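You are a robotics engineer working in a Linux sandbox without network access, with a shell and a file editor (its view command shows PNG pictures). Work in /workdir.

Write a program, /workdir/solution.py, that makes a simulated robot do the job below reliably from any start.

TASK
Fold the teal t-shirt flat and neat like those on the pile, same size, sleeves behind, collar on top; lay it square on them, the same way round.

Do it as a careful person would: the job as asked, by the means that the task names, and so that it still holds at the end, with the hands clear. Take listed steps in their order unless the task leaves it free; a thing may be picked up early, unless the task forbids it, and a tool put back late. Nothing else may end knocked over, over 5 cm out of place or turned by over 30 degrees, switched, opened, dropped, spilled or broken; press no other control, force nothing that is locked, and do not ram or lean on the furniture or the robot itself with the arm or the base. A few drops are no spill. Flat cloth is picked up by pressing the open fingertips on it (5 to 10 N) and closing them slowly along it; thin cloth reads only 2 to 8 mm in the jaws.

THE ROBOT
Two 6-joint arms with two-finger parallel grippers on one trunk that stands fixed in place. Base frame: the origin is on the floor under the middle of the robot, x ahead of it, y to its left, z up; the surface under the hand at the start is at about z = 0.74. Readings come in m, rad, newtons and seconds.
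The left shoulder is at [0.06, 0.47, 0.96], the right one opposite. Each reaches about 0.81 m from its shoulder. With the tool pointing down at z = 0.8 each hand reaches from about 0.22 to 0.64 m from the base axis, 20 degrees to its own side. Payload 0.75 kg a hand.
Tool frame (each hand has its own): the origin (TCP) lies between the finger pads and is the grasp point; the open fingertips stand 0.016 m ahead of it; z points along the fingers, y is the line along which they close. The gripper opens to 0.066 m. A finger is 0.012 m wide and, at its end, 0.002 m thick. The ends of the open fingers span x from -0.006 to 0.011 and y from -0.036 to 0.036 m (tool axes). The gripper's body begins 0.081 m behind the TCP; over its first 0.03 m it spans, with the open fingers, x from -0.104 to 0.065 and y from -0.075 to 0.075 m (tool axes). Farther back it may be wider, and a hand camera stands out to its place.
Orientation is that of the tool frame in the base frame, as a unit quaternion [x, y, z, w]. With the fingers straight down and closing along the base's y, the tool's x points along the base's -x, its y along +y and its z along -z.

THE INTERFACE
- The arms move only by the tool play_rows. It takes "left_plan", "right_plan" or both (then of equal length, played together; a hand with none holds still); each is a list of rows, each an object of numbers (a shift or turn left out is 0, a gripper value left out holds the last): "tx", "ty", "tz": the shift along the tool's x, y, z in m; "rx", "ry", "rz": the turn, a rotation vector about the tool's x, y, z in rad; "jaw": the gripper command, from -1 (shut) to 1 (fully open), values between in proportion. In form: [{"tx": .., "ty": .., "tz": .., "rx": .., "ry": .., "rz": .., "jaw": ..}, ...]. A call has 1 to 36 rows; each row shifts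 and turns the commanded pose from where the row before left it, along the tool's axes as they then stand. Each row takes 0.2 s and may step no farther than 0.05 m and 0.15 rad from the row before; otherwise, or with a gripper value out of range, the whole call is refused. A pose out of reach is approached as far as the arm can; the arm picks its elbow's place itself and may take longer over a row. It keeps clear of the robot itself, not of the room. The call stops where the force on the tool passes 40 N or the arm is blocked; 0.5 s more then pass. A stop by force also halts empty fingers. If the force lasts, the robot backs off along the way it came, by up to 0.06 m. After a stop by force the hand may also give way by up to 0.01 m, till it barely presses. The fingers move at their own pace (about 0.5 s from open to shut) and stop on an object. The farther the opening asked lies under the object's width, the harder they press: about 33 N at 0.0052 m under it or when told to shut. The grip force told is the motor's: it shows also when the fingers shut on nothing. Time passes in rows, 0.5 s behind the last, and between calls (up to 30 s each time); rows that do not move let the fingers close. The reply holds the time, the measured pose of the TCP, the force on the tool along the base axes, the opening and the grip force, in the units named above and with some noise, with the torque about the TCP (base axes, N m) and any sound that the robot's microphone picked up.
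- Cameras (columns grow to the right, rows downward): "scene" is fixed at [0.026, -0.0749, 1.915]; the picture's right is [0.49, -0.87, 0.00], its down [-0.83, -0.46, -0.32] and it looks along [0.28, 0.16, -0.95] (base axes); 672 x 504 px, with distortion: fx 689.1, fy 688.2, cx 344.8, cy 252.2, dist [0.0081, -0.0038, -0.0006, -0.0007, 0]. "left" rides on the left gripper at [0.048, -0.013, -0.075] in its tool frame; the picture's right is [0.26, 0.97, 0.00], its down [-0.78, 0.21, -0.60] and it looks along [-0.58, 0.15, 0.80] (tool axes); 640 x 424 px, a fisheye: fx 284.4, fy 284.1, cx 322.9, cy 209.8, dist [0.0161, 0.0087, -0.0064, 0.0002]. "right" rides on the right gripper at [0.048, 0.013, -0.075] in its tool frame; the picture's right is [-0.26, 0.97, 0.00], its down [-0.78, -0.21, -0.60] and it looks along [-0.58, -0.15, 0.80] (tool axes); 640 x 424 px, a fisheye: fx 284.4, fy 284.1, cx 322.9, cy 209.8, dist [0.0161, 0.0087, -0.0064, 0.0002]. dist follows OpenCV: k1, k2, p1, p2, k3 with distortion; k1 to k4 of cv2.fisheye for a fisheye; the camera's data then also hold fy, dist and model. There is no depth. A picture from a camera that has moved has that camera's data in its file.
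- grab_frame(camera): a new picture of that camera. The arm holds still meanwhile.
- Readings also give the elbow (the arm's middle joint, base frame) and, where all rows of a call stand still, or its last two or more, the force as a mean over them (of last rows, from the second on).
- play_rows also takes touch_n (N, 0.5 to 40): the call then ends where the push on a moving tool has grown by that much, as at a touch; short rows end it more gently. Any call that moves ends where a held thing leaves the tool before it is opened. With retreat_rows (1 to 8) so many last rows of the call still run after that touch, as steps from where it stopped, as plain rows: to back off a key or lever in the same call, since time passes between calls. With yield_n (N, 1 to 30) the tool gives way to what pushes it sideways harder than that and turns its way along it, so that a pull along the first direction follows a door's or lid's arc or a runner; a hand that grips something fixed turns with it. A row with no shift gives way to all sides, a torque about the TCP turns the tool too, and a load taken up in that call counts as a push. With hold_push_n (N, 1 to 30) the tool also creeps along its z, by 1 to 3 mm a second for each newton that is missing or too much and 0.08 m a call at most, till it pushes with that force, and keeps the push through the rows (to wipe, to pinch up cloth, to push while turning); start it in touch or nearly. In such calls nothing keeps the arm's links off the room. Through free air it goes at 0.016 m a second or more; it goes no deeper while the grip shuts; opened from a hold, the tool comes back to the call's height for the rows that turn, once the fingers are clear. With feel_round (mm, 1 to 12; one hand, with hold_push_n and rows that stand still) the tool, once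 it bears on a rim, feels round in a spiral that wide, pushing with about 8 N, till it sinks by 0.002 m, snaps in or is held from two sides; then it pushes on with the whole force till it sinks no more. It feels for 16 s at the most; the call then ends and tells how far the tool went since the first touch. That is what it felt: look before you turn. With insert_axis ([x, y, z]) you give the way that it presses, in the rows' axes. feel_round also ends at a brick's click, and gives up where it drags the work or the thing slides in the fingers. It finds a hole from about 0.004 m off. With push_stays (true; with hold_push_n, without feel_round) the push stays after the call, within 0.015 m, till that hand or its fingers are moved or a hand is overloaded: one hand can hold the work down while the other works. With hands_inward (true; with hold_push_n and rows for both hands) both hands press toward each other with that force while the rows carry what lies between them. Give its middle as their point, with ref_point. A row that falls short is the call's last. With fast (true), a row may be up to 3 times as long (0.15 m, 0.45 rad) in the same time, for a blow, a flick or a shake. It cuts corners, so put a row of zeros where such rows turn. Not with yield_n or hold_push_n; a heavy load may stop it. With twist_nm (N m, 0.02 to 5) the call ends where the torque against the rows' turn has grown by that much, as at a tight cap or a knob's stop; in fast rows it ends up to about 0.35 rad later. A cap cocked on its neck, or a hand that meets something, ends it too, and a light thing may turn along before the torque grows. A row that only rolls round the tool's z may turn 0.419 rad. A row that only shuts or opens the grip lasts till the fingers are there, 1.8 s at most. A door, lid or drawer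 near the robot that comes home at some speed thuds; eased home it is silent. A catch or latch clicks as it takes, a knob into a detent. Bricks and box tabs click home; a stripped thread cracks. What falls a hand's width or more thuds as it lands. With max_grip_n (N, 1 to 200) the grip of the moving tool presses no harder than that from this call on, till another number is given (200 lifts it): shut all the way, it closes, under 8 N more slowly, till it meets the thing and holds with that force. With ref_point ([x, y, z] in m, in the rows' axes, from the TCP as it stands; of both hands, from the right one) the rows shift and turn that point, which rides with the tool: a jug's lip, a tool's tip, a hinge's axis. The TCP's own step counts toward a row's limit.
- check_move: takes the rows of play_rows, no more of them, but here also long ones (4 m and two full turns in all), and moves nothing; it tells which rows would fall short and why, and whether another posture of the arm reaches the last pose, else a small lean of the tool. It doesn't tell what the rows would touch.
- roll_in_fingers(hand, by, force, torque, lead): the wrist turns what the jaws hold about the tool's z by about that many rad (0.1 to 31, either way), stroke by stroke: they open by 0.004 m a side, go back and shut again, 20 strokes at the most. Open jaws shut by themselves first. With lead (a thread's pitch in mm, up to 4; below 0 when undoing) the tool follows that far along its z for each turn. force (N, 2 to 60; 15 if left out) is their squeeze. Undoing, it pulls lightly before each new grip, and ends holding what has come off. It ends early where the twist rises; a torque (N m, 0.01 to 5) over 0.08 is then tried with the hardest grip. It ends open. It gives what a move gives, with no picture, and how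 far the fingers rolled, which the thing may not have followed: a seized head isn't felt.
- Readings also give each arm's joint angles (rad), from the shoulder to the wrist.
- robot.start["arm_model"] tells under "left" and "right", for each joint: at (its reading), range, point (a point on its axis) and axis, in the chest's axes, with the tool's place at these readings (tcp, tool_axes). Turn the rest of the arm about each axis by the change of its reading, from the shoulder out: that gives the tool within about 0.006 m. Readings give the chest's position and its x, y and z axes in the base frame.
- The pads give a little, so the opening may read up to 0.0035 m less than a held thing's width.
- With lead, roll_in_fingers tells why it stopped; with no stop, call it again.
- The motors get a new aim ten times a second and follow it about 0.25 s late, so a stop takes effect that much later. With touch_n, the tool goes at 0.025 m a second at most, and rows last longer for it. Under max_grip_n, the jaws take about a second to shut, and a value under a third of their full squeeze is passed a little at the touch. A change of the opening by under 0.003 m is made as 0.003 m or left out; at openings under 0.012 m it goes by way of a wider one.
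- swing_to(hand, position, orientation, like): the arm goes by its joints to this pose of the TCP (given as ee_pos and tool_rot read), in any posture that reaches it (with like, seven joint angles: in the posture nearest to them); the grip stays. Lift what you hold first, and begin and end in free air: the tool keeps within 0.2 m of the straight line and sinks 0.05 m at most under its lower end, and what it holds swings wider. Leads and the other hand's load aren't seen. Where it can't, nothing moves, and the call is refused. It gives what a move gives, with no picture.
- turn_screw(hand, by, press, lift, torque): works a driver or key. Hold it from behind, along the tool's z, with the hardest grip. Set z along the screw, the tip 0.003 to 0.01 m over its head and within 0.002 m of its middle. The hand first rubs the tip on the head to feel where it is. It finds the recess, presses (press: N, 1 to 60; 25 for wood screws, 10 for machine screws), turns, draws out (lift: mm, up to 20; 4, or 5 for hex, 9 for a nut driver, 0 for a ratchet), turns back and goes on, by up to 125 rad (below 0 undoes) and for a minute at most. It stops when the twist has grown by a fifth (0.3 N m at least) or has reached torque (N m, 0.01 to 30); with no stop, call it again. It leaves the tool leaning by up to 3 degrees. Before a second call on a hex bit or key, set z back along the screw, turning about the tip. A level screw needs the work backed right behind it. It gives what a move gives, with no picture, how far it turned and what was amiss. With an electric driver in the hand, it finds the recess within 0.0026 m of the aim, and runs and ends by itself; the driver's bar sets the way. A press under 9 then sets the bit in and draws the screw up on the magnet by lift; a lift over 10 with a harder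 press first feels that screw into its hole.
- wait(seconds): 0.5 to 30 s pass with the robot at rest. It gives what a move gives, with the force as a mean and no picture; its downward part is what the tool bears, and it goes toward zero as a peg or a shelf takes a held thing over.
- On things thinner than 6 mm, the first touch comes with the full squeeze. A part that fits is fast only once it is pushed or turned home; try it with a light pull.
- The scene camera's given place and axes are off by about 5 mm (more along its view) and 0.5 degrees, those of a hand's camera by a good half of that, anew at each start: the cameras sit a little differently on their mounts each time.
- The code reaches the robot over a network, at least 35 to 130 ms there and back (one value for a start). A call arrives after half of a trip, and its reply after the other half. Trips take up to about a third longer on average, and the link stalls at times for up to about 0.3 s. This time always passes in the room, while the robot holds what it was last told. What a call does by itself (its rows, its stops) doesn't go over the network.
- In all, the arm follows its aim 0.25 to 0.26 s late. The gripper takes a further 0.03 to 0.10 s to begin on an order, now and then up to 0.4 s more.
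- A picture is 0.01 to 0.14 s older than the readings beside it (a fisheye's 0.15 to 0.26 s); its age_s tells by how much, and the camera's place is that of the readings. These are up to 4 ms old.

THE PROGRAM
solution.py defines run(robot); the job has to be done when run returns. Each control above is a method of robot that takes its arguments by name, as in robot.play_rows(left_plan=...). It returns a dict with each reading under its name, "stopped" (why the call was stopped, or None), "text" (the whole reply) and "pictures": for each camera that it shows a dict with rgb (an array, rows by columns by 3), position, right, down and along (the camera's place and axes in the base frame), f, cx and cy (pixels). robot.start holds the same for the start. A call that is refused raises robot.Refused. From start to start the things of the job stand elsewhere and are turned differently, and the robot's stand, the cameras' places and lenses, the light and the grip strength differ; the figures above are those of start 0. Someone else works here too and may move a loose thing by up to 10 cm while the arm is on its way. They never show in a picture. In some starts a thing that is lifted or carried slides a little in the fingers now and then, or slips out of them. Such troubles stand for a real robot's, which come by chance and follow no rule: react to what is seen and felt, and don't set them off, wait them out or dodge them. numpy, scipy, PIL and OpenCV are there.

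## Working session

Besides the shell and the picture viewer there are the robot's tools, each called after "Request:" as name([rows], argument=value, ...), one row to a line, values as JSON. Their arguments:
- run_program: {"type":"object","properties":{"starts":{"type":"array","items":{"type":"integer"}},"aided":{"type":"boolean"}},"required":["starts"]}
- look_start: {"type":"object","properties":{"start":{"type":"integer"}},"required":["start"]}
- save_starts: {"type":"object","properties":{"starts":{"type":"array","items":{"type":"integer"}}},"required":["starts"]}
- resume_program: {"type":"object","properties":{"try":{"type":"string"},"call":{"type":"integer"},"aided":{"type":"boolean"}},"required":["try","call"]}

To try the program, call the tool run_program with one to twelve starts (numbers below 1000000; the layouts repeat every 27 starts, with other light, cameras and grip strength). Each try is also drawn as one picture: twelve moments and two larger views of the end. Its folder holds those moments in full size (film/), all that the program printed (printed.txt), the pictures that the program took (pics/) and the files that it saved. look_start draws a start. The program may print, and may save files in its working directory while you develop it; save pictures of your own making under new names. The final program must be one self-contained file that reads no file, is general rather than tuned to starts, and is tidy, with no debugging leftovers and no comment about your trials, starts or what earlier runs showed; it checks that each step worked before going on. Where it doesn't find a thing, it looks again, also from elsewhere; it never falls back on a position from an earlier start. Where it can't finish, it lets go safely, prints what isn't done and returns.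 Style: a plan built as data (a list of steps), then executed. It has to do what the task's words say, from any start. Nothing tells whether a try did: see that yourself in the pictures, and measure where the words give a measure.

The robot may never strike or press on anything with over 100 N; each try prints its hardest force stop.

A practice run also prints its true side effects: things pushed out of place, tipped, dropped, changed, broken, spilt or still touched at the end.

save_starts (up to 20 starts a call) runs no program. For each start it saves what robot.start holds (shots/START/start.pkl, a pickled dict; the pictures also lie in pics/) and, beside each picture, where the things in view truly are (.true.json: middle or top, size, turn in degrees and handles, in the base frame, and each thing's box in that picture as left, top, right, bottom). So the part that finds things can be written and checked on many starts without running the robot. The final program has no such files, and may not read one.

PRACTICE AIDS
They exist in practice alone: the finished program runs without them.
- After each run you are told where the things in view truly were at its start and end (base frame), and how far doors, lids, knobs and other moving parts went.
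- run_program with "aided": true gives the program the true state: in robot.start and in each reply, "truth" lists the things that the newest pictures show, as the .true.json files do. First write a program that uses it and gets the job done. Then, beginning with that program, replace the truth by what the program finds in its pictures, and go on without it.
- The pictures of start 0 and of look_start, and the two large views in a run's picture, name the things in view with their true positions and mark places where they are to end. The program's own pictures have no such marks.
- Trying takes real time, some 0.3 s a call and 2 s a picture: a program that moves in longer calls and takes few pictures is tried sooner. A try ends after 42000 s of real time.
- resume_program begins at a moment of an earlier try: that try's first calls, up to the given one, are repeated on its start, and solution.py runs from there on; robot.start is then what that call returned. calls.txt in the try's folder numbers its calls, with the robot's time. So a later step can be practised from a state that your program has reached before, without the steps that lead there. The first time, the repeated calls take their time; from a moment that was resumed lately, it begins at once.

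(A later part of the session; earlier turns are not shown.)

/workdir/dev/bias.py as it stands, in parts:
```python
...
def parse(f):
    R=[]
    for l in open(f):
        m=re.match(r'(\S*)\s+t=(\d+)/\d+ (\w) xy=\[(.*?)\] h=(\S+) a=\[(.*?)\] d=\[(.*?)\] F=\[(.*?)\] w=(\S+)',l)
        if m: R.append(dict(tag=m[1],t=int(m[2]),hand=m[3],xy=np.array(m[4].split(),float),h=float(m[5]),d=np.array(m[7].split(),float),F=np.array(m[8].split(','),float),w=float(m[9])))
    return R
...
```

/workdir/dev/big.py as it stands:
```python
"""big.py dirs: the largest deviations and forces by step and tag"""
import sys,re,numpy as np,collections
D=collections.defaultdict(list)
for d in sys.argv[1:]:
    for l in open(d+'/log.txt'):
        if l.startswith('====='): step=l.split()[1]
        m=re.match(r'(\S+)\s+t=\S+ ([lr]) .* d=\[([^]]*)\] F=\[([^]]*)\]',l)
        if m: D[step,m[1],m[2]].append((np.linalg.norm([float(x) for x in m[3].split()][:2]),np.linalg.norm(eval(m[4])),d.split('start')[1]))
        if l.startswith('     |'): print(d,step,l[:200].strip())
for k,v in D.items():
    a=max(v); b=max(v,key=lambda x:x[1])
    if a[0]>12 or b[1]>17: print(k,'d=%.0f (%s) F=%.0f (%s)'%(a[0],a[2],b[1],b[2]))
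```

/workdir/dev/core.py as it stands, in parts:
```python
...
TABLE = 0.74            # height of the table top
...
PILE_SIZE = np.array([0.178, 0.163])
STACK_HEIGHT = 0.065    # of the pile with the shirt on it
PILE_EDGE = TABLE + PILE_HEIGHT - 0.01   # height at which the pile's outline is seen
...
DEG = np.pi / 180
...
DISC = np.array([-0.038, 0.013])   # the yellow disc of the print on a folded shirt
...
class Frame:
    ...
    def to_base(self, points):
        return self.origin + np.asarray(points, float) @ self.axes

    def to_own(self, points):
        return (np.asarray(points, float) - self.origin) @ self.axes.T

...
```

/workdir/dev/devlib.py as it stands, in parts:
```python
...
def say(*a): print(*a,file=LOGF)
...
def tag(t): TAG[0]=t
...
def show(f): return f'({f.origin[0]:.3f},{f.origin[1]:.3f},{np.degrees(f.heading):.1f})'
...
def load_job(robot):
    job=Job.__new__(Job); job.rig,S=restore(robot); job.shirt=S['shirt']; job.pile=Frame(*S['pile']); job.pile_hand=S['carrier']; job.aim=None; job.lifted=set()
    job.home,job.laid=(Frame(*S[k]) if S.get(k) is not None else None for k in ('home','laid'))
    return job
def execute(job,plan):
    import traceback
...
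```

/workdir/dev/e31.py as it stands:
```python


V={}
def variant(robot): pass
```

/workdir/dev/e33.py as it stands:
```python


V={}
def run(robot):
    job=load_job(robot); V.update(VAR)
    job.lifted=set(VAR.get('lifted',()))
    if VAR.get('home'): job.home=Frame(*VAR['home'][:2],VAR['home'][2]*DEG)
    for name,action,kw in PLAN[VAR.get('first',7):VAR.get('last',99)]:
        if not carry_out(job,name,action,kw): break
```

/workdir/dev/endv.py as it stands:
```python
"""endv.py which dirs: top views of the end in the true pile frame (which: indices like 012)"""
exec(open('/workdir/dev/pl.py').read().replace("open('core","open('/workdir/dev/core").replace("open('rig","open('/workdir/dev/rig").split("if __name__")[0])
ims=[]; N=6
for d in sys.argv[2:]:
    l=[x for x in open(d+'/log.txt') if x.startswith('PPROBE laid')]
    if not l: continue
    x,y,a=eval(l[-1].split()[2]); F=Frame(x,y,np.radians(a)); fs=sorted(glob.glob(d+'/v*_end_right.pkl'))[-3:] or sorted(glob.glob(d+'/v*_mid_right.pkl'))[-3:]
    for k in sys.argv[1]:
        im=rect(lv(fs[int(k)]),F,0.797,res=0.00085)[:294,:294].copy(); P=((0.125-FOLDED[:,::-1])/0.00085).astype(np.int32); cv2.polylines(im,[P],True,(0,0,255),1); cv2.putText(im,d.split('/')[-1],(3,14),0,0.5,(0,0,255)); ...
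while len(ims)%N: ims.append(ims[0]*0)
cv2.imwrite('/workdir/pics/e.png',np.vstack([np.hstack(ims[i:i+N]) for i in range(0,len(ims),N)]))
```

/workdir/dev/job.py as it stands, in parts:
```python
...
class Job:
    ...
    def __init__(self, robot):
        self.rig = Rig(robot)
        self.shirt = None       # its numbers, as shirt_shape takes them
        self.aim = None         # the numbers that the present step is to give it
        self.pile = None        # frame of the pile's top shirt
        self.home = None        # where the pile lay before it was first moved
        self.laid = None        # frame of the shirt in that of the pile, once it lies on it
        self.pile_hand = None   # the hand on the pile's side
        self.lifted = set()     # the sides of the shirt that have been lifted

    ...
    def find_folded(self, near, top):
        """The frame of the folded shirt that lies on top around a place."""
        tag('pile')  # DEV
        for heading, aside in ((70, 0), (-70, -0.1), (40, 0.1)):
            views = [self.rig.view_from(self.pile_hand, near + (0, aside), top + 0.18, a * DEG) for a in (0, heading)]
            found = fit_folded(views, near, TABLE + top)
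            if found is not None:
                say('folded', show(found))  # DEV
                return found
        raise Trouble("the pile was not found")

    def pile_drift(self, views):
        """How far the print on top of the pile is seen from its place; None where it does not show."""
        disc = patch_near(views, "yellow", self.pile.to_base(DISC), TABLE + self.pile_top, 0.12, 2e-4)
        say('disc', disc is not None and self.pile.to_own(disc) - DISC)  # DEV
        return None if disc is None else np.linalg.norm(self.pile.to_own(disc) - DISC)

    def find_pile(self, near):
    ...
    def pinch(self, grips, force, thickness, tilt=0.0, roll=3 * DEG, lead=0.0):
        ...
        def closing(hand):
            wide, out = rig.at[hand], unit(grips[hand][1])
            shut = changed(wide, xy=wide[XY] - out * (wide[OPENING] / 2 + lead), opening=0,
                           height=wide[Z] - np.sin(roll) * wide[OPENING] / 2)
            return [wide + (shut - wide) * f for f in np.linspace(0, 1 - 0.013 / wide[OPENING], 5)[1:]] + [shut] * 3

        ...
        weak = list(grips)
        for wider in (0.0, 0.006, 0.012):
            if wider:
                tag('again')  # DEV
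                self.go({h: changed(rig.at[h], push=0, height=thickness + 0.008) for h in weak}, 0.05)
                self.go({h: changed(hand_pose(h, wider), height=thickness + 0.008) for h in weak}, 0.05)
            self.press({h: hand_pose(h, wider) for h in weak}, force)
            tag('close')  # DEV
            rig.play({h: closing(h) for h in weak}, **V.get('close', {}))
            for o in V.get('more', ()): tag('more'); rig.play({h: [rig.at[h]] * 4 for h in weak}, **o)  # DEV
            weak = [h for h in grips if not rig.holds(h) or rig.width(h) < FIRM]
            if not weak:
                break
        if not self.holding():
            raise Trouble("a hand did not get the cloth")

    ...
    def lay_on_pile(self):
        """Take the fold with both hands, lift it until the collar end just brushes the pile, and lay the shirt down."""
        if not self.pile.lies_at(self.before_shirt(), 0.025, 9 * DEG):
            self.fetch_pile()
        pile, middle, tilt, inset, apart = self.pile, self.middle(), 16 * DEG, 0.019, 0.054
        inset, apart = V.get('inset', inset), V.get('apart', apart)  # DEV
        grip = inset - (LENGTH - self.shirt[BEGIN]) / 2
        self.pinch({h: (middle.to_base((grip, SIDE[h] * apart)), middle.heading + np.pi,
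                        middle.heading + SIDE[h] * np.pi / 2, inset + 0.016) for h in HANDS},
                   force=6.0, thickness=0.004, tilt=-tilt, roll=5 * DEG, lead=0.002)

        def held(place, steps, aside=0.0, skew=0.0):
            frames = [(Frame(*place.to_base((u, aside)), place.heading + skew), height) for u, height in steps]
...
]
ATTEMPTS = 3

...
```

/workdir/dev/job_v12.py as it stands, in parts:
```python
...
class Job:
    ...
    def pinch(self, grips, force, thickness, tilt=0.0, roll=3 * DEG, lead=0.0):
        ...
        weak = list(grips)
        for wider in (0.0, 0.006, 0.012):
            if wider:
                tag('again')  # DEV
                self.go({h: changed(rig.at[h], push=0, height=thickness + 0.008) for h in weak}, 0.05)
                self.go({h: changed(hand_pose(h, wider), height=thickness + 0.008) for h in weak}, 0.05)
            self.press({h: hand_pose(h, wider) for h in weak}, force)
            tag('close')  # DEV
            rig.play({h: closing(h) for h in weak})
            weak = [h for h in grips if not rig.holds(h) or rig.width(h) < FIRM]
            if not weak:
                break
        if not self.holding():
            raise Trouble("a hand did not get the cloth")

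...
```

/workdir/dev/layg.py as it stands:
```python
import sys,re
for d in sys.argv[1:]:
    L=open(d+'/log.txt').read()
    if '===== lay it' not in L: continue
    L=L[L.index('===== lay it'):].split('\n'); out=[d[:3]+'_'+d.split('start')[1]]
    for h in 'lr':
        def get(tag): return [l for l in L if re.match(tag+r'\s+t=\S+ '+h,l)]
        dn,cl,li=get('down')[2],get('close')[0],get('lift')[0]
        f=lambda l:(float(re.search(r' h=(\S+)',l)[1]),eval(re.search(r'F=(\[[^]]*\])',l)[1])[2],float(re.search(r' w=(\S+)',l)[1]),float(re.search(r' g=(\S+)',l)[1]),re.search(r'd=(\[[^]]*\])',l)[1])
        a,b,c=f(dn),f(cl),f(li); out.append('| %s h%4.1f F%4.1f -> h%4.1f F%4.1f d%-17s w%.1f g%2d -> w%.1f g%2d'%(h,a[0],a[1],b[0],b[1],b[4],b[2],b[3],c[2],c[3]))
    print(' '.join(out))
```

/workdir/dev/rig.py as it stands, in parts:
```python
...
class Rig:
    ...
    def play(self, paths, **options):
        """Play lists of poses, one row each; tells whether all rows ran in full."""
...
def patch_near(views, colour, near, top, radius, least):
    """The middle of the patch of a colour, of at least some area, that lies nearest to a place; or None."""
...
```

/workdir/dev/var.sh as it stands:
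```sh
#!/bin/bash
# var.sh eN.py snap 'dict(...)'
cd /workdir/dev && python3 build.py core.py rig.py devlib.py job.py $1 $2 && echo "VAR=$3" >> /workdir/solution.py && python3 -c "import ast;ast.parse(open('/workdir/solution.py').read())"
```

Request:
resume_program(try="064_start282", call=267, aided=true)

```text
start 282: the program ran to its end; ended at 434 s after 42 calls; force stops 0; side effects: club pile was pushed out of place; picture: runs/066_start282/film.png
truly, at the start (base frame, m): teal t-shirt middle [0.427, 0.051, 0.742], its own corners (two of the hem, then the upper outer ends) [[0.263, -0.105, 0.742], [0.229, 0.162, 0.745], [0.487, 0.27, 0.743], [0.54, -0.145, 0.743]], the middle of its top edge [0.586, 0.072, 0.742], 100% lying open; folded teal t-shirt middle [0.509, -0.287, 0.77], turned -121.0 degrees; folded teal t-shirt middle [0.501, -0.292, 0.75], turned -124.0 degrees
truly, at the end (base frame, m): teal t-shirt middle [0.38, 0.005, 0.794], its own corners (two of the hem, then the upper outer ends) [[0.448, 0.036, 0.795], [0.439, -0.027, 0.793], [0.425, 0.009, 0.784], [0.416, -0.038, 0.804]], the middle of its top edge [0.471, 0.009, 0.781], 28% lying open; folded teal t-shirt middle [0.383, 0.008, 0.77], turned -92.0 degrees; folded teal t-shirt middle [0.38, -0.004, 0.75], turned -95.0 degrees
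```

```bash
cd /workdir/dev; ./var.sh e33.py ../runs/064_start282/snap_fetch_pile.pkl "dict(home=(0.508,-0.291,-30),first=7,last=9,inset=0.022,apart=0.048)"
```

```text
(no output)
```

Request:
resume_program(try="064_start282", call=267, aided=true)

```text
start 282: the program ran to its end; ended at 434 s after 42 calls; force stops 0; side effects: club pile was pushed out of place; picture: runs/067_start282/film.png
truly, at the start (base frame, m): teal t-shirt middle [0.427, 0.051, 0.742], its own corners (two of the hem, then the upper outer ends) [[0.263, -0.105, 0.742], [0.229, 0.162, 0.745], [0.487, 0.27, 0.743], [0.54, -0.145, 0.743]], the middle of its top edge [0.586, 0.072, 0.742], 100% lying open; folded teal t-shirt middle [0.509, -0.287, 0.77], turned -121.0 degrees; folded teal t-shirt middle [0.501, -0.292, 0.75], turned -124.0 degrees
truly, at the end (base frame, m): teal t-shirt middle [0.385, 0.004, 0.791], its own corners (two of the hem, then the upper outer ends) [[0.455, 0.056, 0.783], [0.441, -0.06, 0.772], [0.449, -0.026, 0.77], [0.445, -0.001, 0.787]], the middle of its top edge [0.466, 0.011, 0.777], 31% lying open; folded teal t-shirt middle [0.352, 0.013, 0.77], turned -94.0 degrees; folded teal t-shirt middle [0.38, -0.004, 0.75], turned -95.0 degrees
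```

```bash
cd /workdir/runs; ds=$(ls -d 0*_start* | tail -2); python3 ../dev/layg.py $ds; for d in $ds; do grep -E '^(     \||TROUB|PPROBE laid|laid)' $d/log.txt | cut -c1-170; done; python3 ../dev/vm.py 4 crop=0.26,0.51,-0.12,0.13 z=0.802 $(for d in $ds; do ls $d/v*_pile_right.pkl | tail -2 | sed 's/$/:o/'; done)
```

```text
066_282 | l h 3.3 F 9.6 -> h 4.2 F12.9 d[-2.7 -5.6  3.3]  w6.8 g18 -> w6.5 g17 | r h 3.0 F 7.9 -> h 3.4 F10.9 d[-4.6  5.8  2.1]  w7.5 g13 -> w6.8 g11
067_282 | l h 3.0 F 9.1 -> h 4.5 F11.3 d[-4.  -5.5  3.2]  w4.4 g30 -> w4.4 g30 | r h 4.7 F 9.1 -> h 4.4 F11.8 d[-3.2  5.1  2. ]  w5.4 g 7 -> w2.0 g31
laid (0.002,-0.002,2.5) [0.181 0.163]
PPROBE laid (0.383,0.008,-2.0) low(-2,-12,-3) (63,30,15) (57,-33,13) (41,2,4) (34,-44,24) (87,4,1) (-2,-3,14) top 32
laid (0.003,-0.012,-10.4) [0.202 0.187]
PPROBE laid (0.352,0.013,-4.0) low(29,-15,-1) (99,50,3) (93,-66,-8) (99,-32,-10) (93,-7,7) (113,5,-3) (33,-6,11) top 35
```

View /workdir/pics/m.png

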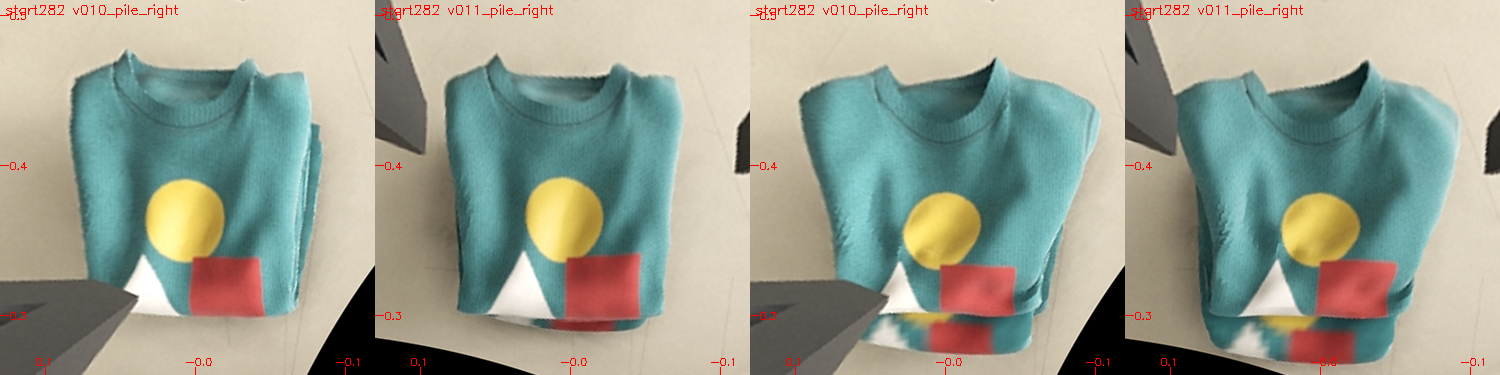

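```bash
cd /workdir/dev; python3 - <<'EOF'
s=open('job.py').read()
s=s.replace("16 * DEG, 0.019, 0.054","16 * DEG, 0.026, 0.054")
s=s.replace("""            rig.play({h: closing(h) for h in weak}, **V.get('close', {}))
            for o in V.get('more', ()): tag('more'); rig.play({h: [rig.at[h]] * 4 for h in weak}, **o)  # DEV
""","""            rig.play({h: closing(h) for h in weak})
""")
s=s.replace("""        self.home = None        # where""","""        self.disc = None        # where the yellow disc on top of the pile was last seen
        self.home = None        # where""")
s=s.replace("""            if found is not None:
                say('folded', show(found))  # DEV
""","""            if found is not None:
                self.disc = patch_near(views, "yellow", found.to_base(DISC), TABLE + top, 0.12, 2e-4)
                say('folded', show(found))  # DEV
""")
s=s.replace('''        """How far the print on top of the pile is seen from its place; None where it does not show."""
        disc = patch_near(views, "yellow", self.pile.to_base(DISC), TABLE + self.pile_top, 0.12, 2e-4)
        say('disc', disc is not None and self.pile.to_own(disc) - DISC)  # DEV
        return None if disc is None else np.linalg.norm(self.pile.to_own(disc) - DISC)
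''','''        """How far the print on top of the pile is seen from its place; None where it does not show."""
        disc = patch_near(views, "yellow", self.disc, TABLE + self.pile_top, 0.12, 2e-4)
        say('disc', disc is not None and disc - self.disc)  # DEV
        return None if disc is None else np.linalg.norm(disc - self.disc)
''')
s=s.replace("ATTEMPTS = 3","ATTEMPTS = 4")
open('job.py','w').write(s)
s=open('core.py').read()
s=s.replace("STACK_HEIGHT = 0.065 ","STACK_HEIGHT = 0.068 ")
open('core.py','w').write(s)
s=open('devlib.py').read()
s=s.replace("    return job\ndef execute","    job.disc=job.pile.to_base(DISC)\n    return job\ndef execute")
open('devlib.py','w').write(s)
s=open('endv.py').read()
s=s.replace("    for k in sys.argv[1]:","    if not fs: continue\n    for k in sys.argv[1]:")
open('endv.py','w').write(s)
EOF
cp job.py job_v13.py; python3 build.py core.py rig.py devlib.py job.py e31.py; python3 -c "import ast;ast.parse(open('/workdir/solution.py').read())"
```

```text
(no output)
```

Request:
run_program(starts=[298,299,302,303,305,306,307,308,310,312,314,323], aided=true)

```text
start 298: the program ran to its end; ended at 529 s after 345 calls; force stops 1, the hardest at 40 N; side effects: none; picture: runs/068_start298/film.png
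truly, at the start (base frame, m): teal t-shirt middle [0.375, 0.033, 0.742], its own corners (two of the hem, then the upper outer ends) [[0.194, -0.104, 0.742], [0.191, 0.165, 0.745], [0.46, 0.243, 0.743], [0.465, -0.175, 0.743]], the middle of its top edge [0.535, 0.035, 0.742], 100% lying open; folded teal t-shirt middle [0.444, -0.388, 0.77], turned -122.0 degrees; folded teal t-shirt middle [0.436, -0.393, 0.75], turned -124.0 degrees
truly, at the end (base frame, m): teal t-shirt middle [0.439, -0.393, 0.792], its own corners (two of the hem, then the upper outer ends) [[0.514, -0.401, 0.793], [0.484, -0.452, 0.791], [0.474, -0.396, 0.785], [0.476, -0.431, 0.793]], the middle of its top edge [0.517, -0.429, 0.785], 30% lying open; folded teal t-shirt middle [0.442, -0.392, 0.77], turned -121.0 degrees; folded teal t-shirt middle [0.437, -0.396, 0.75], turned -121.0 degrees
Trying to put the pile back in its place: a move was cut short.
The shirt lies folded on the pile.

start 299: the program ran to its end; ended at 495 s after 331 calls; force stops 0; side effects: none; picture: runs/068_start299/film.png
truly, at the start (base frame, m): teal t-shirt middle [0.466, 0.088, 0.742], its own corners (two of the hem, then the upper outer ends) [[0.323, -0.087, 0.742], [0.257, 0.174, 0.745], [0.5, 0.312, 0.743], [0.603, -0.093, 0.743]], the middle of its top edge [0.622, 0.127, 0.742], 100% lying open; folded teal t-shirt middle [0.537, -0.288, 0.77], turned -111.0 degrees; folded teal t-shirt middle [0.53, -0.3, 0.75], turned -113.0 degrees
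truly, at the end (base frame, m): teal t-shirt middle [0.514, -0.303, 0.794], its own corners (two of the hem, then the upper outer ends) [[0.594, -0.289, 0.788], [0.572, -0.335, 0.794], [0.549, -0.343, 0.794], [0.552, -0.311, 0.785]], the middle of its top edge [0.595, -0.32, 0.787], 27% lying open; folded teal t-shirt middle [0.518, -0.3, 0.77], turned -99.0 degrees; folded teal t-shirt middle [0.516, -0.31, 0.75], turned -99.0 degrees
The shirt lies folded on the pile.

start 302: the program ran to its end; ended at 481 s after 331 calls; force stops 0; side effects: none; picture: runs/068_start302/film.png
truly, at the start (base frame, m): teal t-shirt middle [0.454, 0.048, 0.742], its own corners (two of the hem, then the upper outer ends) [[0.243, -0.034, 0.742], [0.314, 0.225, 0.745], [0.594, 0.227, 0.743], [0.484, -0.177, 0.743]], the middle of its top edge [0.61, 0.006, 0.742], 100% lying open; folded teal t-shirt middle [0.369, -0.343, 0.77], turned -68.0 degrees; folded teal t-shirt middle [0.369, -0.346, 0.75], turned -71.0 degrees
truly, at the end (base frame, m): teal t-shirt middle [0.362, -0.357, 0.793], its own corners (two of the hem, then the upper outer ends) [[0.414, -0.303, 0.79], [0.434, -0.361, 0.792], [0.402, -0.318, 0.786], [0.414, -0.36, 0.796]], the middle of its top edge [0.439, -0.32, 0.782], 29% lying open; folded teal t-shirt middle [0.364, -0.351, 0.77], turned -69.0 degrees; folded teal t-shirt middle [0.364, -0.35, 0.75], turned -68.0 degrees
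The shirt lies folded on the pile.

start 303: the program ran to its end; ended at 537 s after 363 calls; force stops 0; side effects: none; picture: runs/068_start303/film.png
truly, at the start (base frame, m): teal t-shirt middle [0.467, 0.061, 0.742], its own corners (two of the hem, then the upper outer ends) [[0.288, -0.079, 0.742], [0.281, 0.19, 0.745], [0.549, 0.272, 0.743], [0.56, -0.146, 0.743]], the middle of its top edge [0.627, 0.065, 0.742], 100% lying open; folded teal t-shirt middle [0.392, -0.375, 0.77], turned -59.0 degrees; folded teal t-shirt middle [0.393, -0.382, 0.75], turned -62.0 degrees
truly, at the end (base frame, m): teal t-shirt middle [0.383, -0.39, 0.792], its own corners (two of the hem, then the upper outer ends) [[0.412, -0.32, 0.79], [0.46, -0.396, 0.794], [0.436, -0.357, 0.793], [0.426, -0.368, 0.801]], the middle of its top edge [0.458, -0.349, 0.781], 31% lying open; folded teal t-shirt middle [0.383, -0.393, 0.77], turned -61.0 degrees; folded teal t-shirt middle [0.38, -0.397, 0.75], turned -57.0 degrees
The shirt lies folded on the pile.

start 305: the program ran to its end; ended at 507 s after 348 calls; force stops 0; side effects: none; picture: runs/068_start305/film.png
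truly, at the start (base frame, m): teal t-shirt middle [0.388, 0.059, 0.742], its own corners (two of the hem, then the upper outer ends) [[0.201, -0.069, 0.742], [0.211, 0.2, 0.745], [0.483, 0.265, 0.743], [0.468, -0.153, 0.743]], the middle of its top edge [0.548, 0.053, 0.742], 100% lying open; folded teal t-shirt middle [0.386, -0.332, 0.77], turned -106.0 degrees; folded teal t-shirt middle [0.381, -0.347, 0.75], turned -109.0 degrees
truly, at the end (base frame, m): teal t-shirt middle [0.389, -0.336, 0.793], its own corners (two of the hem, then the upper outer ends) [[0.449, -0.323, 0.792], [0.442, -0.372, 0.793], [0.449, -0.342, 0.787], [0.417, -0.35, 0.799]], the middle of its top edge [0.477, -0.355, 0.781], 30% lying open; folded teal t-shirt middle [0.392, -0.338, 0.77], turned -103.0 degrees; folded teal t-shirt middle [0.388, -0.349, 0.75], turned -101.0 degrees
The shirt lies folded on the pile.

start 306: the program ran to its end; ended at 491 s after 332 calls; force stops 0; side effects: none; picture: runs/068_start306/film.png
truly, at the start (base frame, m): teal t-shirt middle [0.489, 0.145, 0.742], its own corners (two of the hem, then the upper outer ends) [[0.315, 0.0, 0.742], [0.299, 0.269, 0.745], [0.564, 0.359, 0.743], [0.589, -0.058, 0.743]], the middle of its top edge [0.649, 0.155, 0.742], 100% lying open; folded teal t-shirt middle [0.585, -0.268, 0.77], turned -62.0 degrees; folded teal t-shirt middle [0.586, -0.273, 0.75], turned -65.0 degrees
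truly, at the end (base frame, m): teal t-shirt middle [0.585, -0.268, 0.793], its own corners (two of the hem, then the upper outer ends) [[0.624, -0.205, 0.79], [0.649, -0.258, 0.792], [0.618, -0.236, 0.785], [0.638, -0.23, 0.787]], the middle of its top edge [0.663, -0.231, 0.782], 30% lying open; folded teal t-shirt middle [0.588, -0.273, 0.77], turned -64.0 degrees; folded teal t-shirt middle [0.587, -0.274, 0.75], turned -62.0 degrees
The shirt lies folded on the pile.

start 307: the program ran to its end; ended at 527 s after 346 calls; force stops 0; side effects: none; picture: runs/068_start307/film.png
truly, at the start (base frame, m): teal t-shirt middle [0.436, -0.061, 0.742], its own corners (two of the hem, then the upper outer ends) [[0.22, -0.129, 0.742], [0.308, 0.125, 0.745], [0.587, 0.108, 0.743], [0.451, -0.287, 0.743]], the middle of its top edge [0.588, -0.114, 0.742], 100% lying open; folded teal t-shirt middle [0.412, -0.413, 0.77], turned -101.0 degrees; folded teal t-shirt middle [0.406, -0.428, 0.75], turned -104.0 degrees
truly, at the end (base frame, m): teal t-shirt middle [0.401, -0.418, 0.793], its own corners (two of the hem, then the upper outer ends) [[0.474, -0.411, 0.795], [0.452, -0.468, 0.794], [0.443, -0.43, 0.786], [0.43, -0.467, 0.803]], the middle of its top edge [0.488, -0.427, 0.784], 28% lying open; folded teal t-shirt middle [0.405, -0.419, 0.77], turned -104.0 degrees; folded teal t-shirt middle [0.402, -0.433, 0.75], turned -104.0 degrees
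The shirt lies folded on the pile.

start 308: the program ran to its end; ended at 479 s after 328 calls; force stops 0; side effects: none; picture: runs/068_start308/film.png
truly, at the start (base frame, m): teal t-shirt middle [0.49, -0.061, 0.742], its own corners (two of the hem, then the upper outer ends) [[0.304, -0.19, 0.742], [0.312, 0.079, 0.745], [0.584, 0.145, 0.743], [0.571, -0.273, 0.743]], the middle of its top edge [0.65, -0.066, 0.742], 100% lying open; folded teal t-shirt middle [0.376, -0.403, 0.77], turned -88.0 degrees; folded teal t-shirt middle [0.374, -0.411, 0.75], turned -90.0 degrees
truly, at the end (base frame, m): teal t-shirt middle [0.37, -0.411, 0.792], its own corners (two of the hem, then the upper outer ends) [[0.437, -0.362, 0.79], [0.441, -0.443, 0.792], [0.419, -0.417, 0.785], [0.405, -0.421, 0.795]], the middle of its top edge [0.455, -0.402, 0.782], 30% lying open; folded teal t-shirt middle [0.376, -0.409, 0.77], turned -88.0 degrees; folded teal t-shirt middle [0.376, -0.41, 0.75], turned -87.0 degrees
The shirt lies folded on the pile.

start 310: the program ran to its end; ended at 482 s after 329 calls; force stops 0; side effects: none; picture: runs/068_start310/film.png
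truly, at the start (base frame, m): teal t-shirt middle [0.446, -0.059, 0.742], its own corners (two of the hem, then the upper outer ends) [[0.281, -0.215, 0.742], [0.248, 0.052, 0.745], [0.507, 0.16, 0.743], [0.558, -0.255, 0.743]], the middle of its top edge [0.605, -0.039, 0.742], 100% lying open; folded teal t-shirt middle [0.508, -0.481, 0.77], turned -85.0 degrees; folded teal t-shirt middle [0.508, -0.488, 0.75], turned -88.0 degrees
truly, at the end (base frame, m): teal t-shirt middle [0.499, -0.486, 0.793], its own corners (two of the hem, then the upper outer ends) [[0.559, -0.442, 0.791], [0.561, -0.496, 0.791], [0.551, -0.48, 0.785], [0.513, -0.47, 0.787]], the middle of its top edge [0.587, -0.484, 0.783], 30% lying open; folded teal t-shirt middle [0.504, -0.491, 0.77], turned -88.0 degrees; folded teal t-shirt middle [0.505, -0.49, 0.75], turned -87.0 degrees
The shirt lies folded on the pile.

start 312: the program ran to its end; ended at 529 s after 349 calls; force stops 0; side effects: none; picture: runs/068_start312/film.png
truly, at the start (base frame, m): teal t-shirt middle [0.522, 0.103, 0.742], its own corners (two of the hem, then the upper outer ends) [[0.31, 0.025, 0.742], [0.386, 0.284, 0.745], [0.666, 0.278, 0.743], [0.547, -0.123, 0.743]], the middle of its top edge [0.677, 0.057, 0.742], 100% lying open; folded teal t-shirt middle [0.449, -0.253, 0.77], turned -98.0 degrees; folded teal t-shirt middle [0.444, -0.268, 0.75], turned -101.0 degrees
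truly, at the end (base frame, m): teal t-shirt middle [0.444, -0.259, 0.794], its own corners (two of the hem, then the upper outer ends) [[0.523, -0.218, 0.794], [0.507, -0.298, 0.8], [0.487, -0.29, 0.794], [0.479, -0.292, 0.806]], the middle of its top edge [0.528, -0.264, 0.79], 28% lying open; folded teal t-shirt middle [0.448, -0.257, 0.77], turned -95.0 degrees; folded teal t-shirt middle [0.445, -0.266, 0.75], turned -96.0 degrees
The shirt lies folded on the pile.

start 314: the program ran to its end; ended at 519 s after 356 calls; force stops 1, the hardest at 40 N; side effects: none; picture: runs/068_start314/film.png
truly, at the start (base frame, m): teal t-shirt middle [0.403, 0.013, 0.742], its own corners (two of the hem, then the upper outer ends) [[0.243, -0.148, 0.742], [0.202, 0.118, 0.745], [0.457, 0.234, 0.743], [0.522, -0.18, 0.743]], the middle of its top edge [0.561, 0.038, 0.742], 100% lying open; folded teal t-shirt middle [0.451, -0.363, 0.77], turned -101.0 degrees; folded teal t-shirt middle [0.446, -0.378, 0.75], turned -103.0 degrees
truly, at the end (base frame, m): teal t-shirt middle [0.457, -0.366, 0.794], its own corners (two of the hem, then the upper outer ends) [[0.525, -0.351, 0.795], [0.516, -0.39, 0.794], [0.495, -0.406, 0.797], [0.499, -0.399, 0.809]], the middle of its top edge [0.536, -0.38, 0.783], 27% lying open; folded teal t-shirt middle [0.458, -0.365, 0.77], turned -97.0 degrees; folded teal t-shirt middle [0.455, -0.377, 0.75], turned -96.0 degrees
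Trying to make room for the folding: a move was cut short.
The shirt lies folded on the pile.

start 323: the program ran to its end; ended at 488 s after 329 calls; force stops 0; side effects: none; picture: runs/068_start323/film.png
truly, at the start (base frame, m): teal t-shirt middle [0.376, -0.117, 0.742], its own corners (two of the hem, then the upper outer ends) [[0.208, -0.269, 0.742], [0.181, -0.001, 0.745], [0.442, 0.1, 0.743], [0.484, -0.316, 0.743]], the middle of its top edge [0.536, -0.101, 0.742], 100% lying open; folded teal t-shirt middle [0.34, -0.521, 0.77], turned -100.0 degrees; folded teal t-shirt middle [0.335, -0.536, 0.75], turned -103.0 degrees
truly, at the end (base frame, m): teal t-shirt middle [0.332, -0.529, 0.792], its own corners (two of the hem, then the upper outer ends) [[0.41, -0.516, 0.791], [0.391, -0.572, 0.795], [0.371, -0.561, 0.794], [0.36, -0.571, 0.803]], the middle of its top edge [0.412, -0.547, 0.785], 28% lying open; folded teal t-shirt middle [0.332, -0.526, 0.77], turned -103.0 degrees; folded teal t-shirt middle [0.329, -0.539, 0.75], turned -103.0 degrees
The shirt lies folded on the pile.
```

```bash
cd /workdir/runs; python3 ../dev/endv.py 1 068_start*; for d in 068_start*; do echo "## $d $(grep -E '^(TROUB|laid)' $d/log.txt | tr '\n' ' ') $(grep '^PPROBE laid' $d/log.txt | tail -1| cut -c12-)"; done; python3 ../dev/layg.py 068_start* | sed 's/d\[[^]]*\] *//g'
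```

```text
## 068_start298 laid (0.004,-0.006,-1.4) [0.184 0.179] TROUBLE a move was cut short   (0.442,-0.392,-31.0) low(-2,-6,0) (66,29,13) (66,-29,11) (29,13,5) (49,-15,13) (83,6,5) (-2,-2,12) top 31
## 068_start299 laid (0.003,-0.002,-1.5) [0.186 0.164]   (0.518,-0.300,-9.0) low(0,-10,0) (73,22,8) (58,-26,14) (37,-37,14) (35,-5,5) (79,-7,7) (-3,-3,14) top 41
## 068_start302 laid (0.000,-0.003,-0.3) [0.176 0.174]   (0.364,-0.351,21.0) low(0,0,1) (63,26,10) (61,-34,12) (47,17,6) (43,-26,16) (81,2,2) (-4,-4,13) top 33
## 068_start303 laid (0.004,-0.007,-1.4) [0.18  0.184]   (0.383,-0.393,29.0) low(-4,-2,3) (60,49,10) (65,-39,14) (63,5,13) (49,1,21) (86,2,1) (1,2,12) top 32
## 068_start305 laid (0.003,-0.002,-4.0) [0.181 0.176]   (0.392,-0.338,-13.0) low(-1,-11,2) (52,27,12) (56,-21,13) (56,8,7) (27,-6,19) (86,2,1) (-3,1,13) top 30
## 068_start306 laid (0.002,0.001,-2.3) [0.174 0.178]   (0.588,-0.273,26.0) low(-1,0,2) (62,45,10) (61,-13,12) (43,20,5) (63,16,7) (85,4,2) (0,5,13) top 37
## 068_start307 laid (0.002,0.002,1.1) [0.176 0.156]   (0.405,-0.419,-14.0) low(0,-14,0) (65,24,15) (57,-36,14) (39,-1,6) (35,-40,23) (82,12,4) (-4,0,13) top 31
## 068_start308 laid (-0.001,-0.010,-1.6) [0.177 0.183]   (0.376,-0.409,2.0) low(0,0,1) (62,44,10) (63,-36,12) (42,-9,5) (28,-13,15) (79,4,2) (-6,-1,12) top 34
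## 068_start310 laid (0.003,-0.001,-1.0) [0.182 0.178]   (0.504,-0.491,2.0) low(1,0,1) (56,47,11) (56,-6,11) (47,9,5) (9,20,7) (83,4,3) (-4,5,13) top 32
## 068_start312 laid (0.002,0.002,0.5) [0.19  0.156]   (0.448,-0.257,-5.0) low(-2,-9,-1) (71,45,14) (62,-35,20) (41,-29,14) (33,-32,26) (80,0,10) (-3,-2,14) top 34
## 068_start314 TROUBLE a move was cut short laid (0.002,-0.002,1.1) [0.185 0.16 ]   (0.458,-0.365,-7.0) low(-1,-12,1) (64,22,15) (60,-17,14) (41,-36,17) (44,-28,29) (79,-5,3) (0,-1,14) top 35
## 068_start323 laid (0.004,-0.001,-1.3) [0.183 0.165]   (0.332,-0.526,-13.0) low(0,-13,0) (73,27,11) (67,-31,15) (45,-25,14) (37,-37,23) (82,-2,5) (0,-2,12) top 31
068_298 | l h 6.3 F13.4 -> h 8.4 F15.9 w7.2 g20 -> w6.3 g18 | r h 6.0 F 8.7 -> h 7.5 F11.5 w6.3 g16 -> w6.0 g15
068_299 | l h 3.1 F 9.0 -> h 4.3 F12.0 w6.4 g16 -> w6.1 g16 | r h 2.1 F 8.3 -> h 2.8 F12.3 w7.0 g18 -> w6.7 g16
068_302 | l h 5.7 F 8.8 -> h 7.1 F13.2 w7.8 g21 -> w6.8 g18 | r h-1.0 F 8.8 -> h12.6 F 7.8 w7.0 g15 -> w6.8 g15
068_303 | l h 3.5 F 9.3 -> h 3.5 F12.4 w8.2 g14 -> w6.7 g11 | r h 2.5 F 8.4 -> h 4.3 F12.3 w5.5 g28 -> w5.0 g28
068_305 | l h 2.0 F 9.5 -> h 3.5 F10.7 w7.2 g15 -> w6.9 g15 | r h 4.5 F 8.6 -> h 5.7 F12.2 w7.0 g14 -> w6.4 g12
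068_306 | l h 4.6 F10.1 -> h 5.4 F13.4 w4.5 g33 -> w4.3 g33 | r h 5.9 F10.6 -> h 6.7 F12.7 w6.2 g13 -> w4.6 g33
068_307 | l h 4.9 F 7.2 -> h 5.7 F10.3 w6.2 g18 -> w6.2 g17 | r h 4.0 F 9.4 -> h 5.0 F11.1 w6.5 g24 -> w6.5 g24
068_308 | l h 3.8 F 6.1 -> h 3.6 F11.6 w6.1 g21 -> w6.1 g20 | r h 2.0 F 9.8 -> h 4.1 F11.8 w6.7 g18 -> w6.4 g17
068_310 | l h 5.8 F 9.5 -> h 6.3 F11.0 w7.0 g16 -> w6.4 g14 | r h 3.2 F11.6 -> h 4.8 F13.5 w7.3 g17 -> w6.6 g15
068_312 | l h 4.2 F 9.3 -> h 4.3 F12.9 w6.3 g16 -> w6.3 g16 | r h 5.1 F 9.1 -> h 6.2 F12.7 w5.0 g33 -> w4.8 g33
068_314 | l h 2.4 F 9.7 -> h 3.3 F12.1 w6.7 g15 -> w6.3 g13 | r h 2.7 F 6.2 -> h 5.1 F11.6 w7.0 g11 -> w6.7 g11
068_323 | l h 4.5 F 7.8 -> h 5.8 F11.9 w6.2 g17 -> w6.1 g16 | r h 5.8 F11.3 -> h 7.6 F13.7 w6.6 g17 -> w6.1 g16
```

View /workdir/pics/e.png

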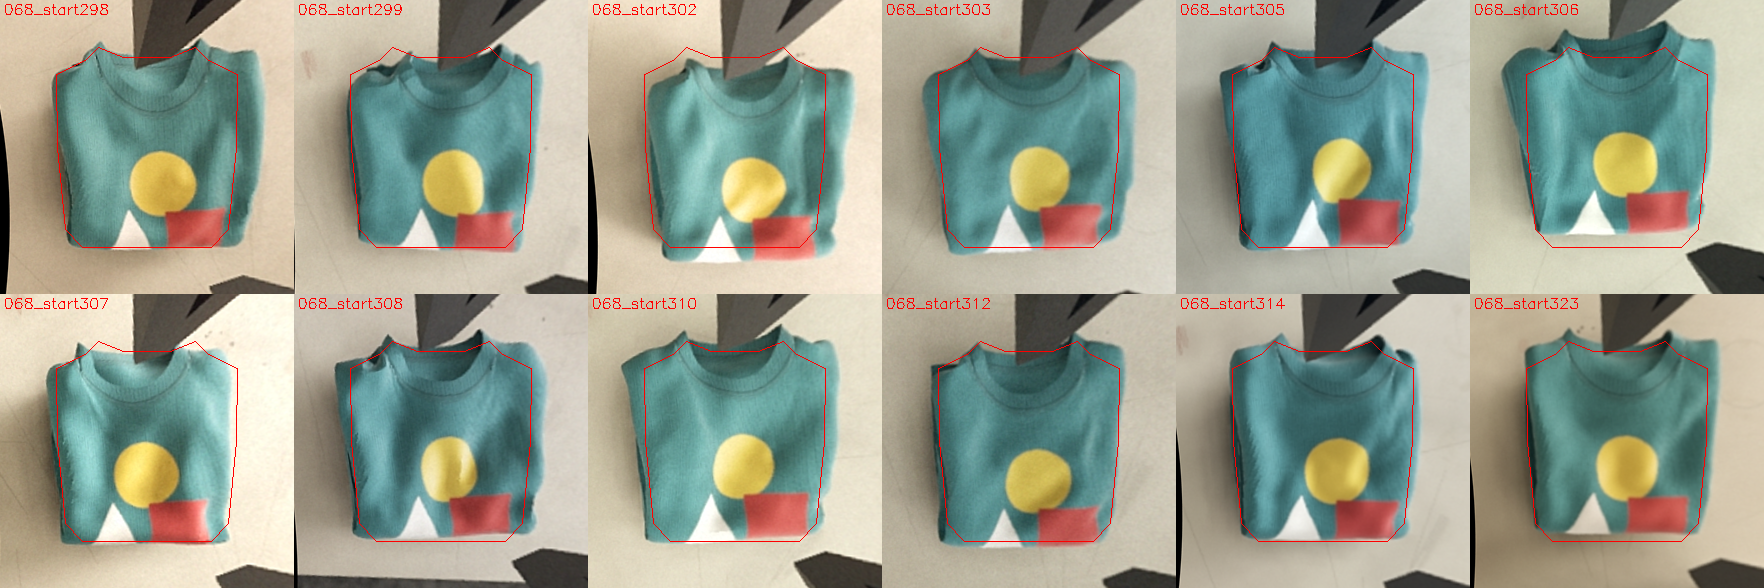

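```bash
cd /workdir/runs; for s in 298 314; do echo "## $s"; grep -B7 -A1 '^     |' 068_start$s/log.txt | cut -c1-150; done; grep -E "^(pushed|=====)" 068_start298/log.txt | tail -6; python3 ../dev/big.py 068_start* | tail -14; for d in 06[348]_start*; do echo "$d $(awk '/===== put/{f=1} f' $d/log.txt | grep -E '^push ' | sed 's/.* \([lr]\) xy.* h=\([^ ]*\) .*F=\[[^,]*, [^,]*, \([^]]*\)\].*/\1 \2 \3;/' | sed -n '2p;5p;8p' | tr '\n' ' ')"; done
```

```text
## 298
pile     t=406/2791 r xy=[ 0.323 -0.441] h=195.7 a=[30.  0.  1.] d=[ 3.5 -0.7 -4.3] F=[5.6, 0.7, 1.9] w=63.6 g=0
over     t=409/2792 l xy=[0.369 0.173] h=95.3 a=[-91.  -0. -26.] d=[ 1.9 -1.  -1.1] F=[-2.4, 2.4, 1.2] w=63.9 g=0
disc [-0.002  0.01 ]
drift 0.010198039027185666 104
push     t=412/2795 l xy=[0.367 0.144] h=12.6 a=[-91.  -0. -26.] d=[0.4 0.7 0.1] F=[-2.7, 2.6, 1.8] w=63.9 g=0
push     t=415/2801 l xy=[0.375 0.117] h=2.3 a=[-89.   1. -26.] d=[8.7 8.6 2.3] F=[-2.2, 6.2, 5.1] w=65.7 g=0
push     t=416/2818 l xy=[0.382 0.101] h=2.5 a=[-79.   5. -26.] d=[-27.2 187.4 -17.5] F=[1.2, -1.1, -0.5] w=66.0 g=0
     | stopped in row 5 (left hand): the force on the tool passed its limit at 40 N (the readings are from after the stop); the commanded pose is now 
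TROUBLE a move was cut short
## 314
over     t=90/90 r xy=[ 0.445 -0.362] h=124.9 a=[-0. -1.  1.] d=[-2.9  3.1 -0.1] F=[-6.0, -1.5, 0.1] w=65.9 g=0
disc [0. 0.]
drift 1.5700924586837752e-16 199
over     t=93/93 r xy=[ 0.45  -0.362] h=71.3 a=[-0. -0.  0.] d=[1.5 3.2 0.3] F=[0.7, -0.3, 1.8] w=65.9 g=0
down     t=94/94 r xy=[ 0.448 -0.367] h=44.8 a=[-0.  0.  0.] d=[-0.5 -1.3 -0.2] F=[0.5, 0.9, 3.0] w=65.9 g=0
down     t=96/96 r xy=[ 0.446 -0.368] h=33.1 a=[-0. -0. -0.] d=[-2.2 -2.3 -3.9] F=[2.3, -0.1, 2.2] w=65.9 g=0
down     t=97/99 r xy=[ 0.447 -0.367] h=32.4 a=[ 0. -0.  0.] d=[-1.6 -1.8 -0.8] F=[-2.3, -1.2, 8.5] w=65.9 g=0
     | stopped in row 1 (right hand): the force on the tool passed its limit at 40 N (the readings are from after the stop); the commanded pose is now
TROUBLE a move was cut short
===== have it lie square 0
===== put the pile back in its place 0
===== put the pile back in its place 1
pushed left (0.371,0.008,2.0) (0.393,-0.088,11.5) (0.430,-0.180,20.9)
pushed right (0.425,-0.179,20.8) (0.445,-0.230,9.7) (0.455,-0.285,-1.4)
pushed right (0.458,-0.287,-2.9) (0.452,-0.343,-19.9) (0.434,-0.396,-31.2)
068_start314 make | stopped in row 1 (right hand): the force on the tool passed its limit at 40 N (the readings are from after the stop); the commanded pose is now the measured one
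('fold', 'down', 'l') d=6 (312) F=21 (312)
('fold', 'down', 'r') d=5 (305) F=20 (310)
('fold', 'shove', 'l') d=12 (298) F=17 (298)
('fold', 'shove', 'r') d=19 (303) F=14 (323)
('fold', 'close', 'l') d=14 (312) F=18 (299)
('fold', 'close', 'r') d=12 (298) F=19 (298)
('turn', 'down', 'l') d=5 (299) F=18 (307)
('bring', 'down', 'r') d=5 (307) F=29 (298)
('bring', 'shove', 'r') d=22 (323) F=21 (323)
('lay', 'close', 'l') d=10 (306) F=19 (298)
('lay', 'close', 'r') d=9 (314) F=23 (302)
('put', 'push', 'l') d=189 (298) F=16 (312)
('make', 'down', 'r') d=3 (314) F=26 (306)
063_start270 l -0.3 1.6; r -1.5 -2.5; 
063_start271 l -0.5 3.0; r 0.3 -4.4; r 0.2 -3.2; 
063_start273 l -0.5 1.5; r -0.0 -2.8; 
063_start274 l 1.1 6.9; r -0.3 -3.3; 
063_start277 l 2.1 2.4; r 0.5 -1.6; r -0.6 -3.1; 
063_start279 l 0.5 1.8; r 0.3 -1.9; 
063_start282 l 1.8 2.5; r -1.6 -3.9; 
063_start284 l 2.5 1.3; r -1.3 -0.7; 
063_start288 l -0.0 5.2; r -1.0 -2.7; 
063_start291 l 1.5 1.7; r 1.4 -2.9; r -0.2 -1.6; 
063_start292 l -0.0 1.0; r -1.2 -3.8; r -1.9 -3.6; 
063_start296 l 0.8 2.3; r -1.2 -3.0; r -0.3 -2.9; 
064_start270 l 1.3 1.9; r -0.2 -4.2; 
064_start271 l 0.4 7.2; l 2.9 -4.0; l 18.0 -3.0; 
064_start273 l 1.5 2.5; r -0.1 -2.0; 
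064_start274 l 1.7 5.9; r -1.3 -3.2; 
064_start277 l 0.4 1.7; r -0.0 -3.4; r -0.7 -3.2; 
064_start279 l 0.8 2.9; r 0.4 -2.5; 
064_start282 
064_start284 l 1.6 7.4; r -0.7 -2.0; 
064_start288 l 0.1 3.8; r -1.3 -3.5; 
064_start291 l 1.3 2.1; r -1.3 -3.1; r -0.2 -2.2; 
064_start292 l -1.2 4.4; r -1.2 -3.5; r 0.6 -4.1; 
064_start296 l 0.2 1.4; r 0.4 -2.8; r -0.9 -2.6; 
068_start298 l 2.3 5.1; l 5.3 -3.5; l 14.0 -3.9; 
068_start299 l -0.5 3.3; r -2.2 -2.9; 
068_start302 l 1.1 6.6; r -2.6 -3.0; 
068_start303 l 1.7 2.1; r -0.9 -3.0; r -2.0 -2.8; 
068_start305 l -0.8 2.5; r -0.5 -3.7; 
068_start306 l 1.2 2.4; r 0.4 -2.5; 
068_start307 l -0.4 3.7; r -1.1 -2.6; r -0.8 -2.4; 
068_start308 l 0.8 2.6; r -2.1 -3.5; r -0.4 -3.7; 
068_start310 l 0.4 4.2; r -2.0 -2.4; r -0.0 -0.9; 
068_start312 l 1.5 10.8; r -0.1 -3.2; 
068_start314 l -0.1 0.5; r -1.1 -4.1; 
068_start323 l 3.1 1.8; r 0.6 -3.6; r 0.9 -2.4; 
```

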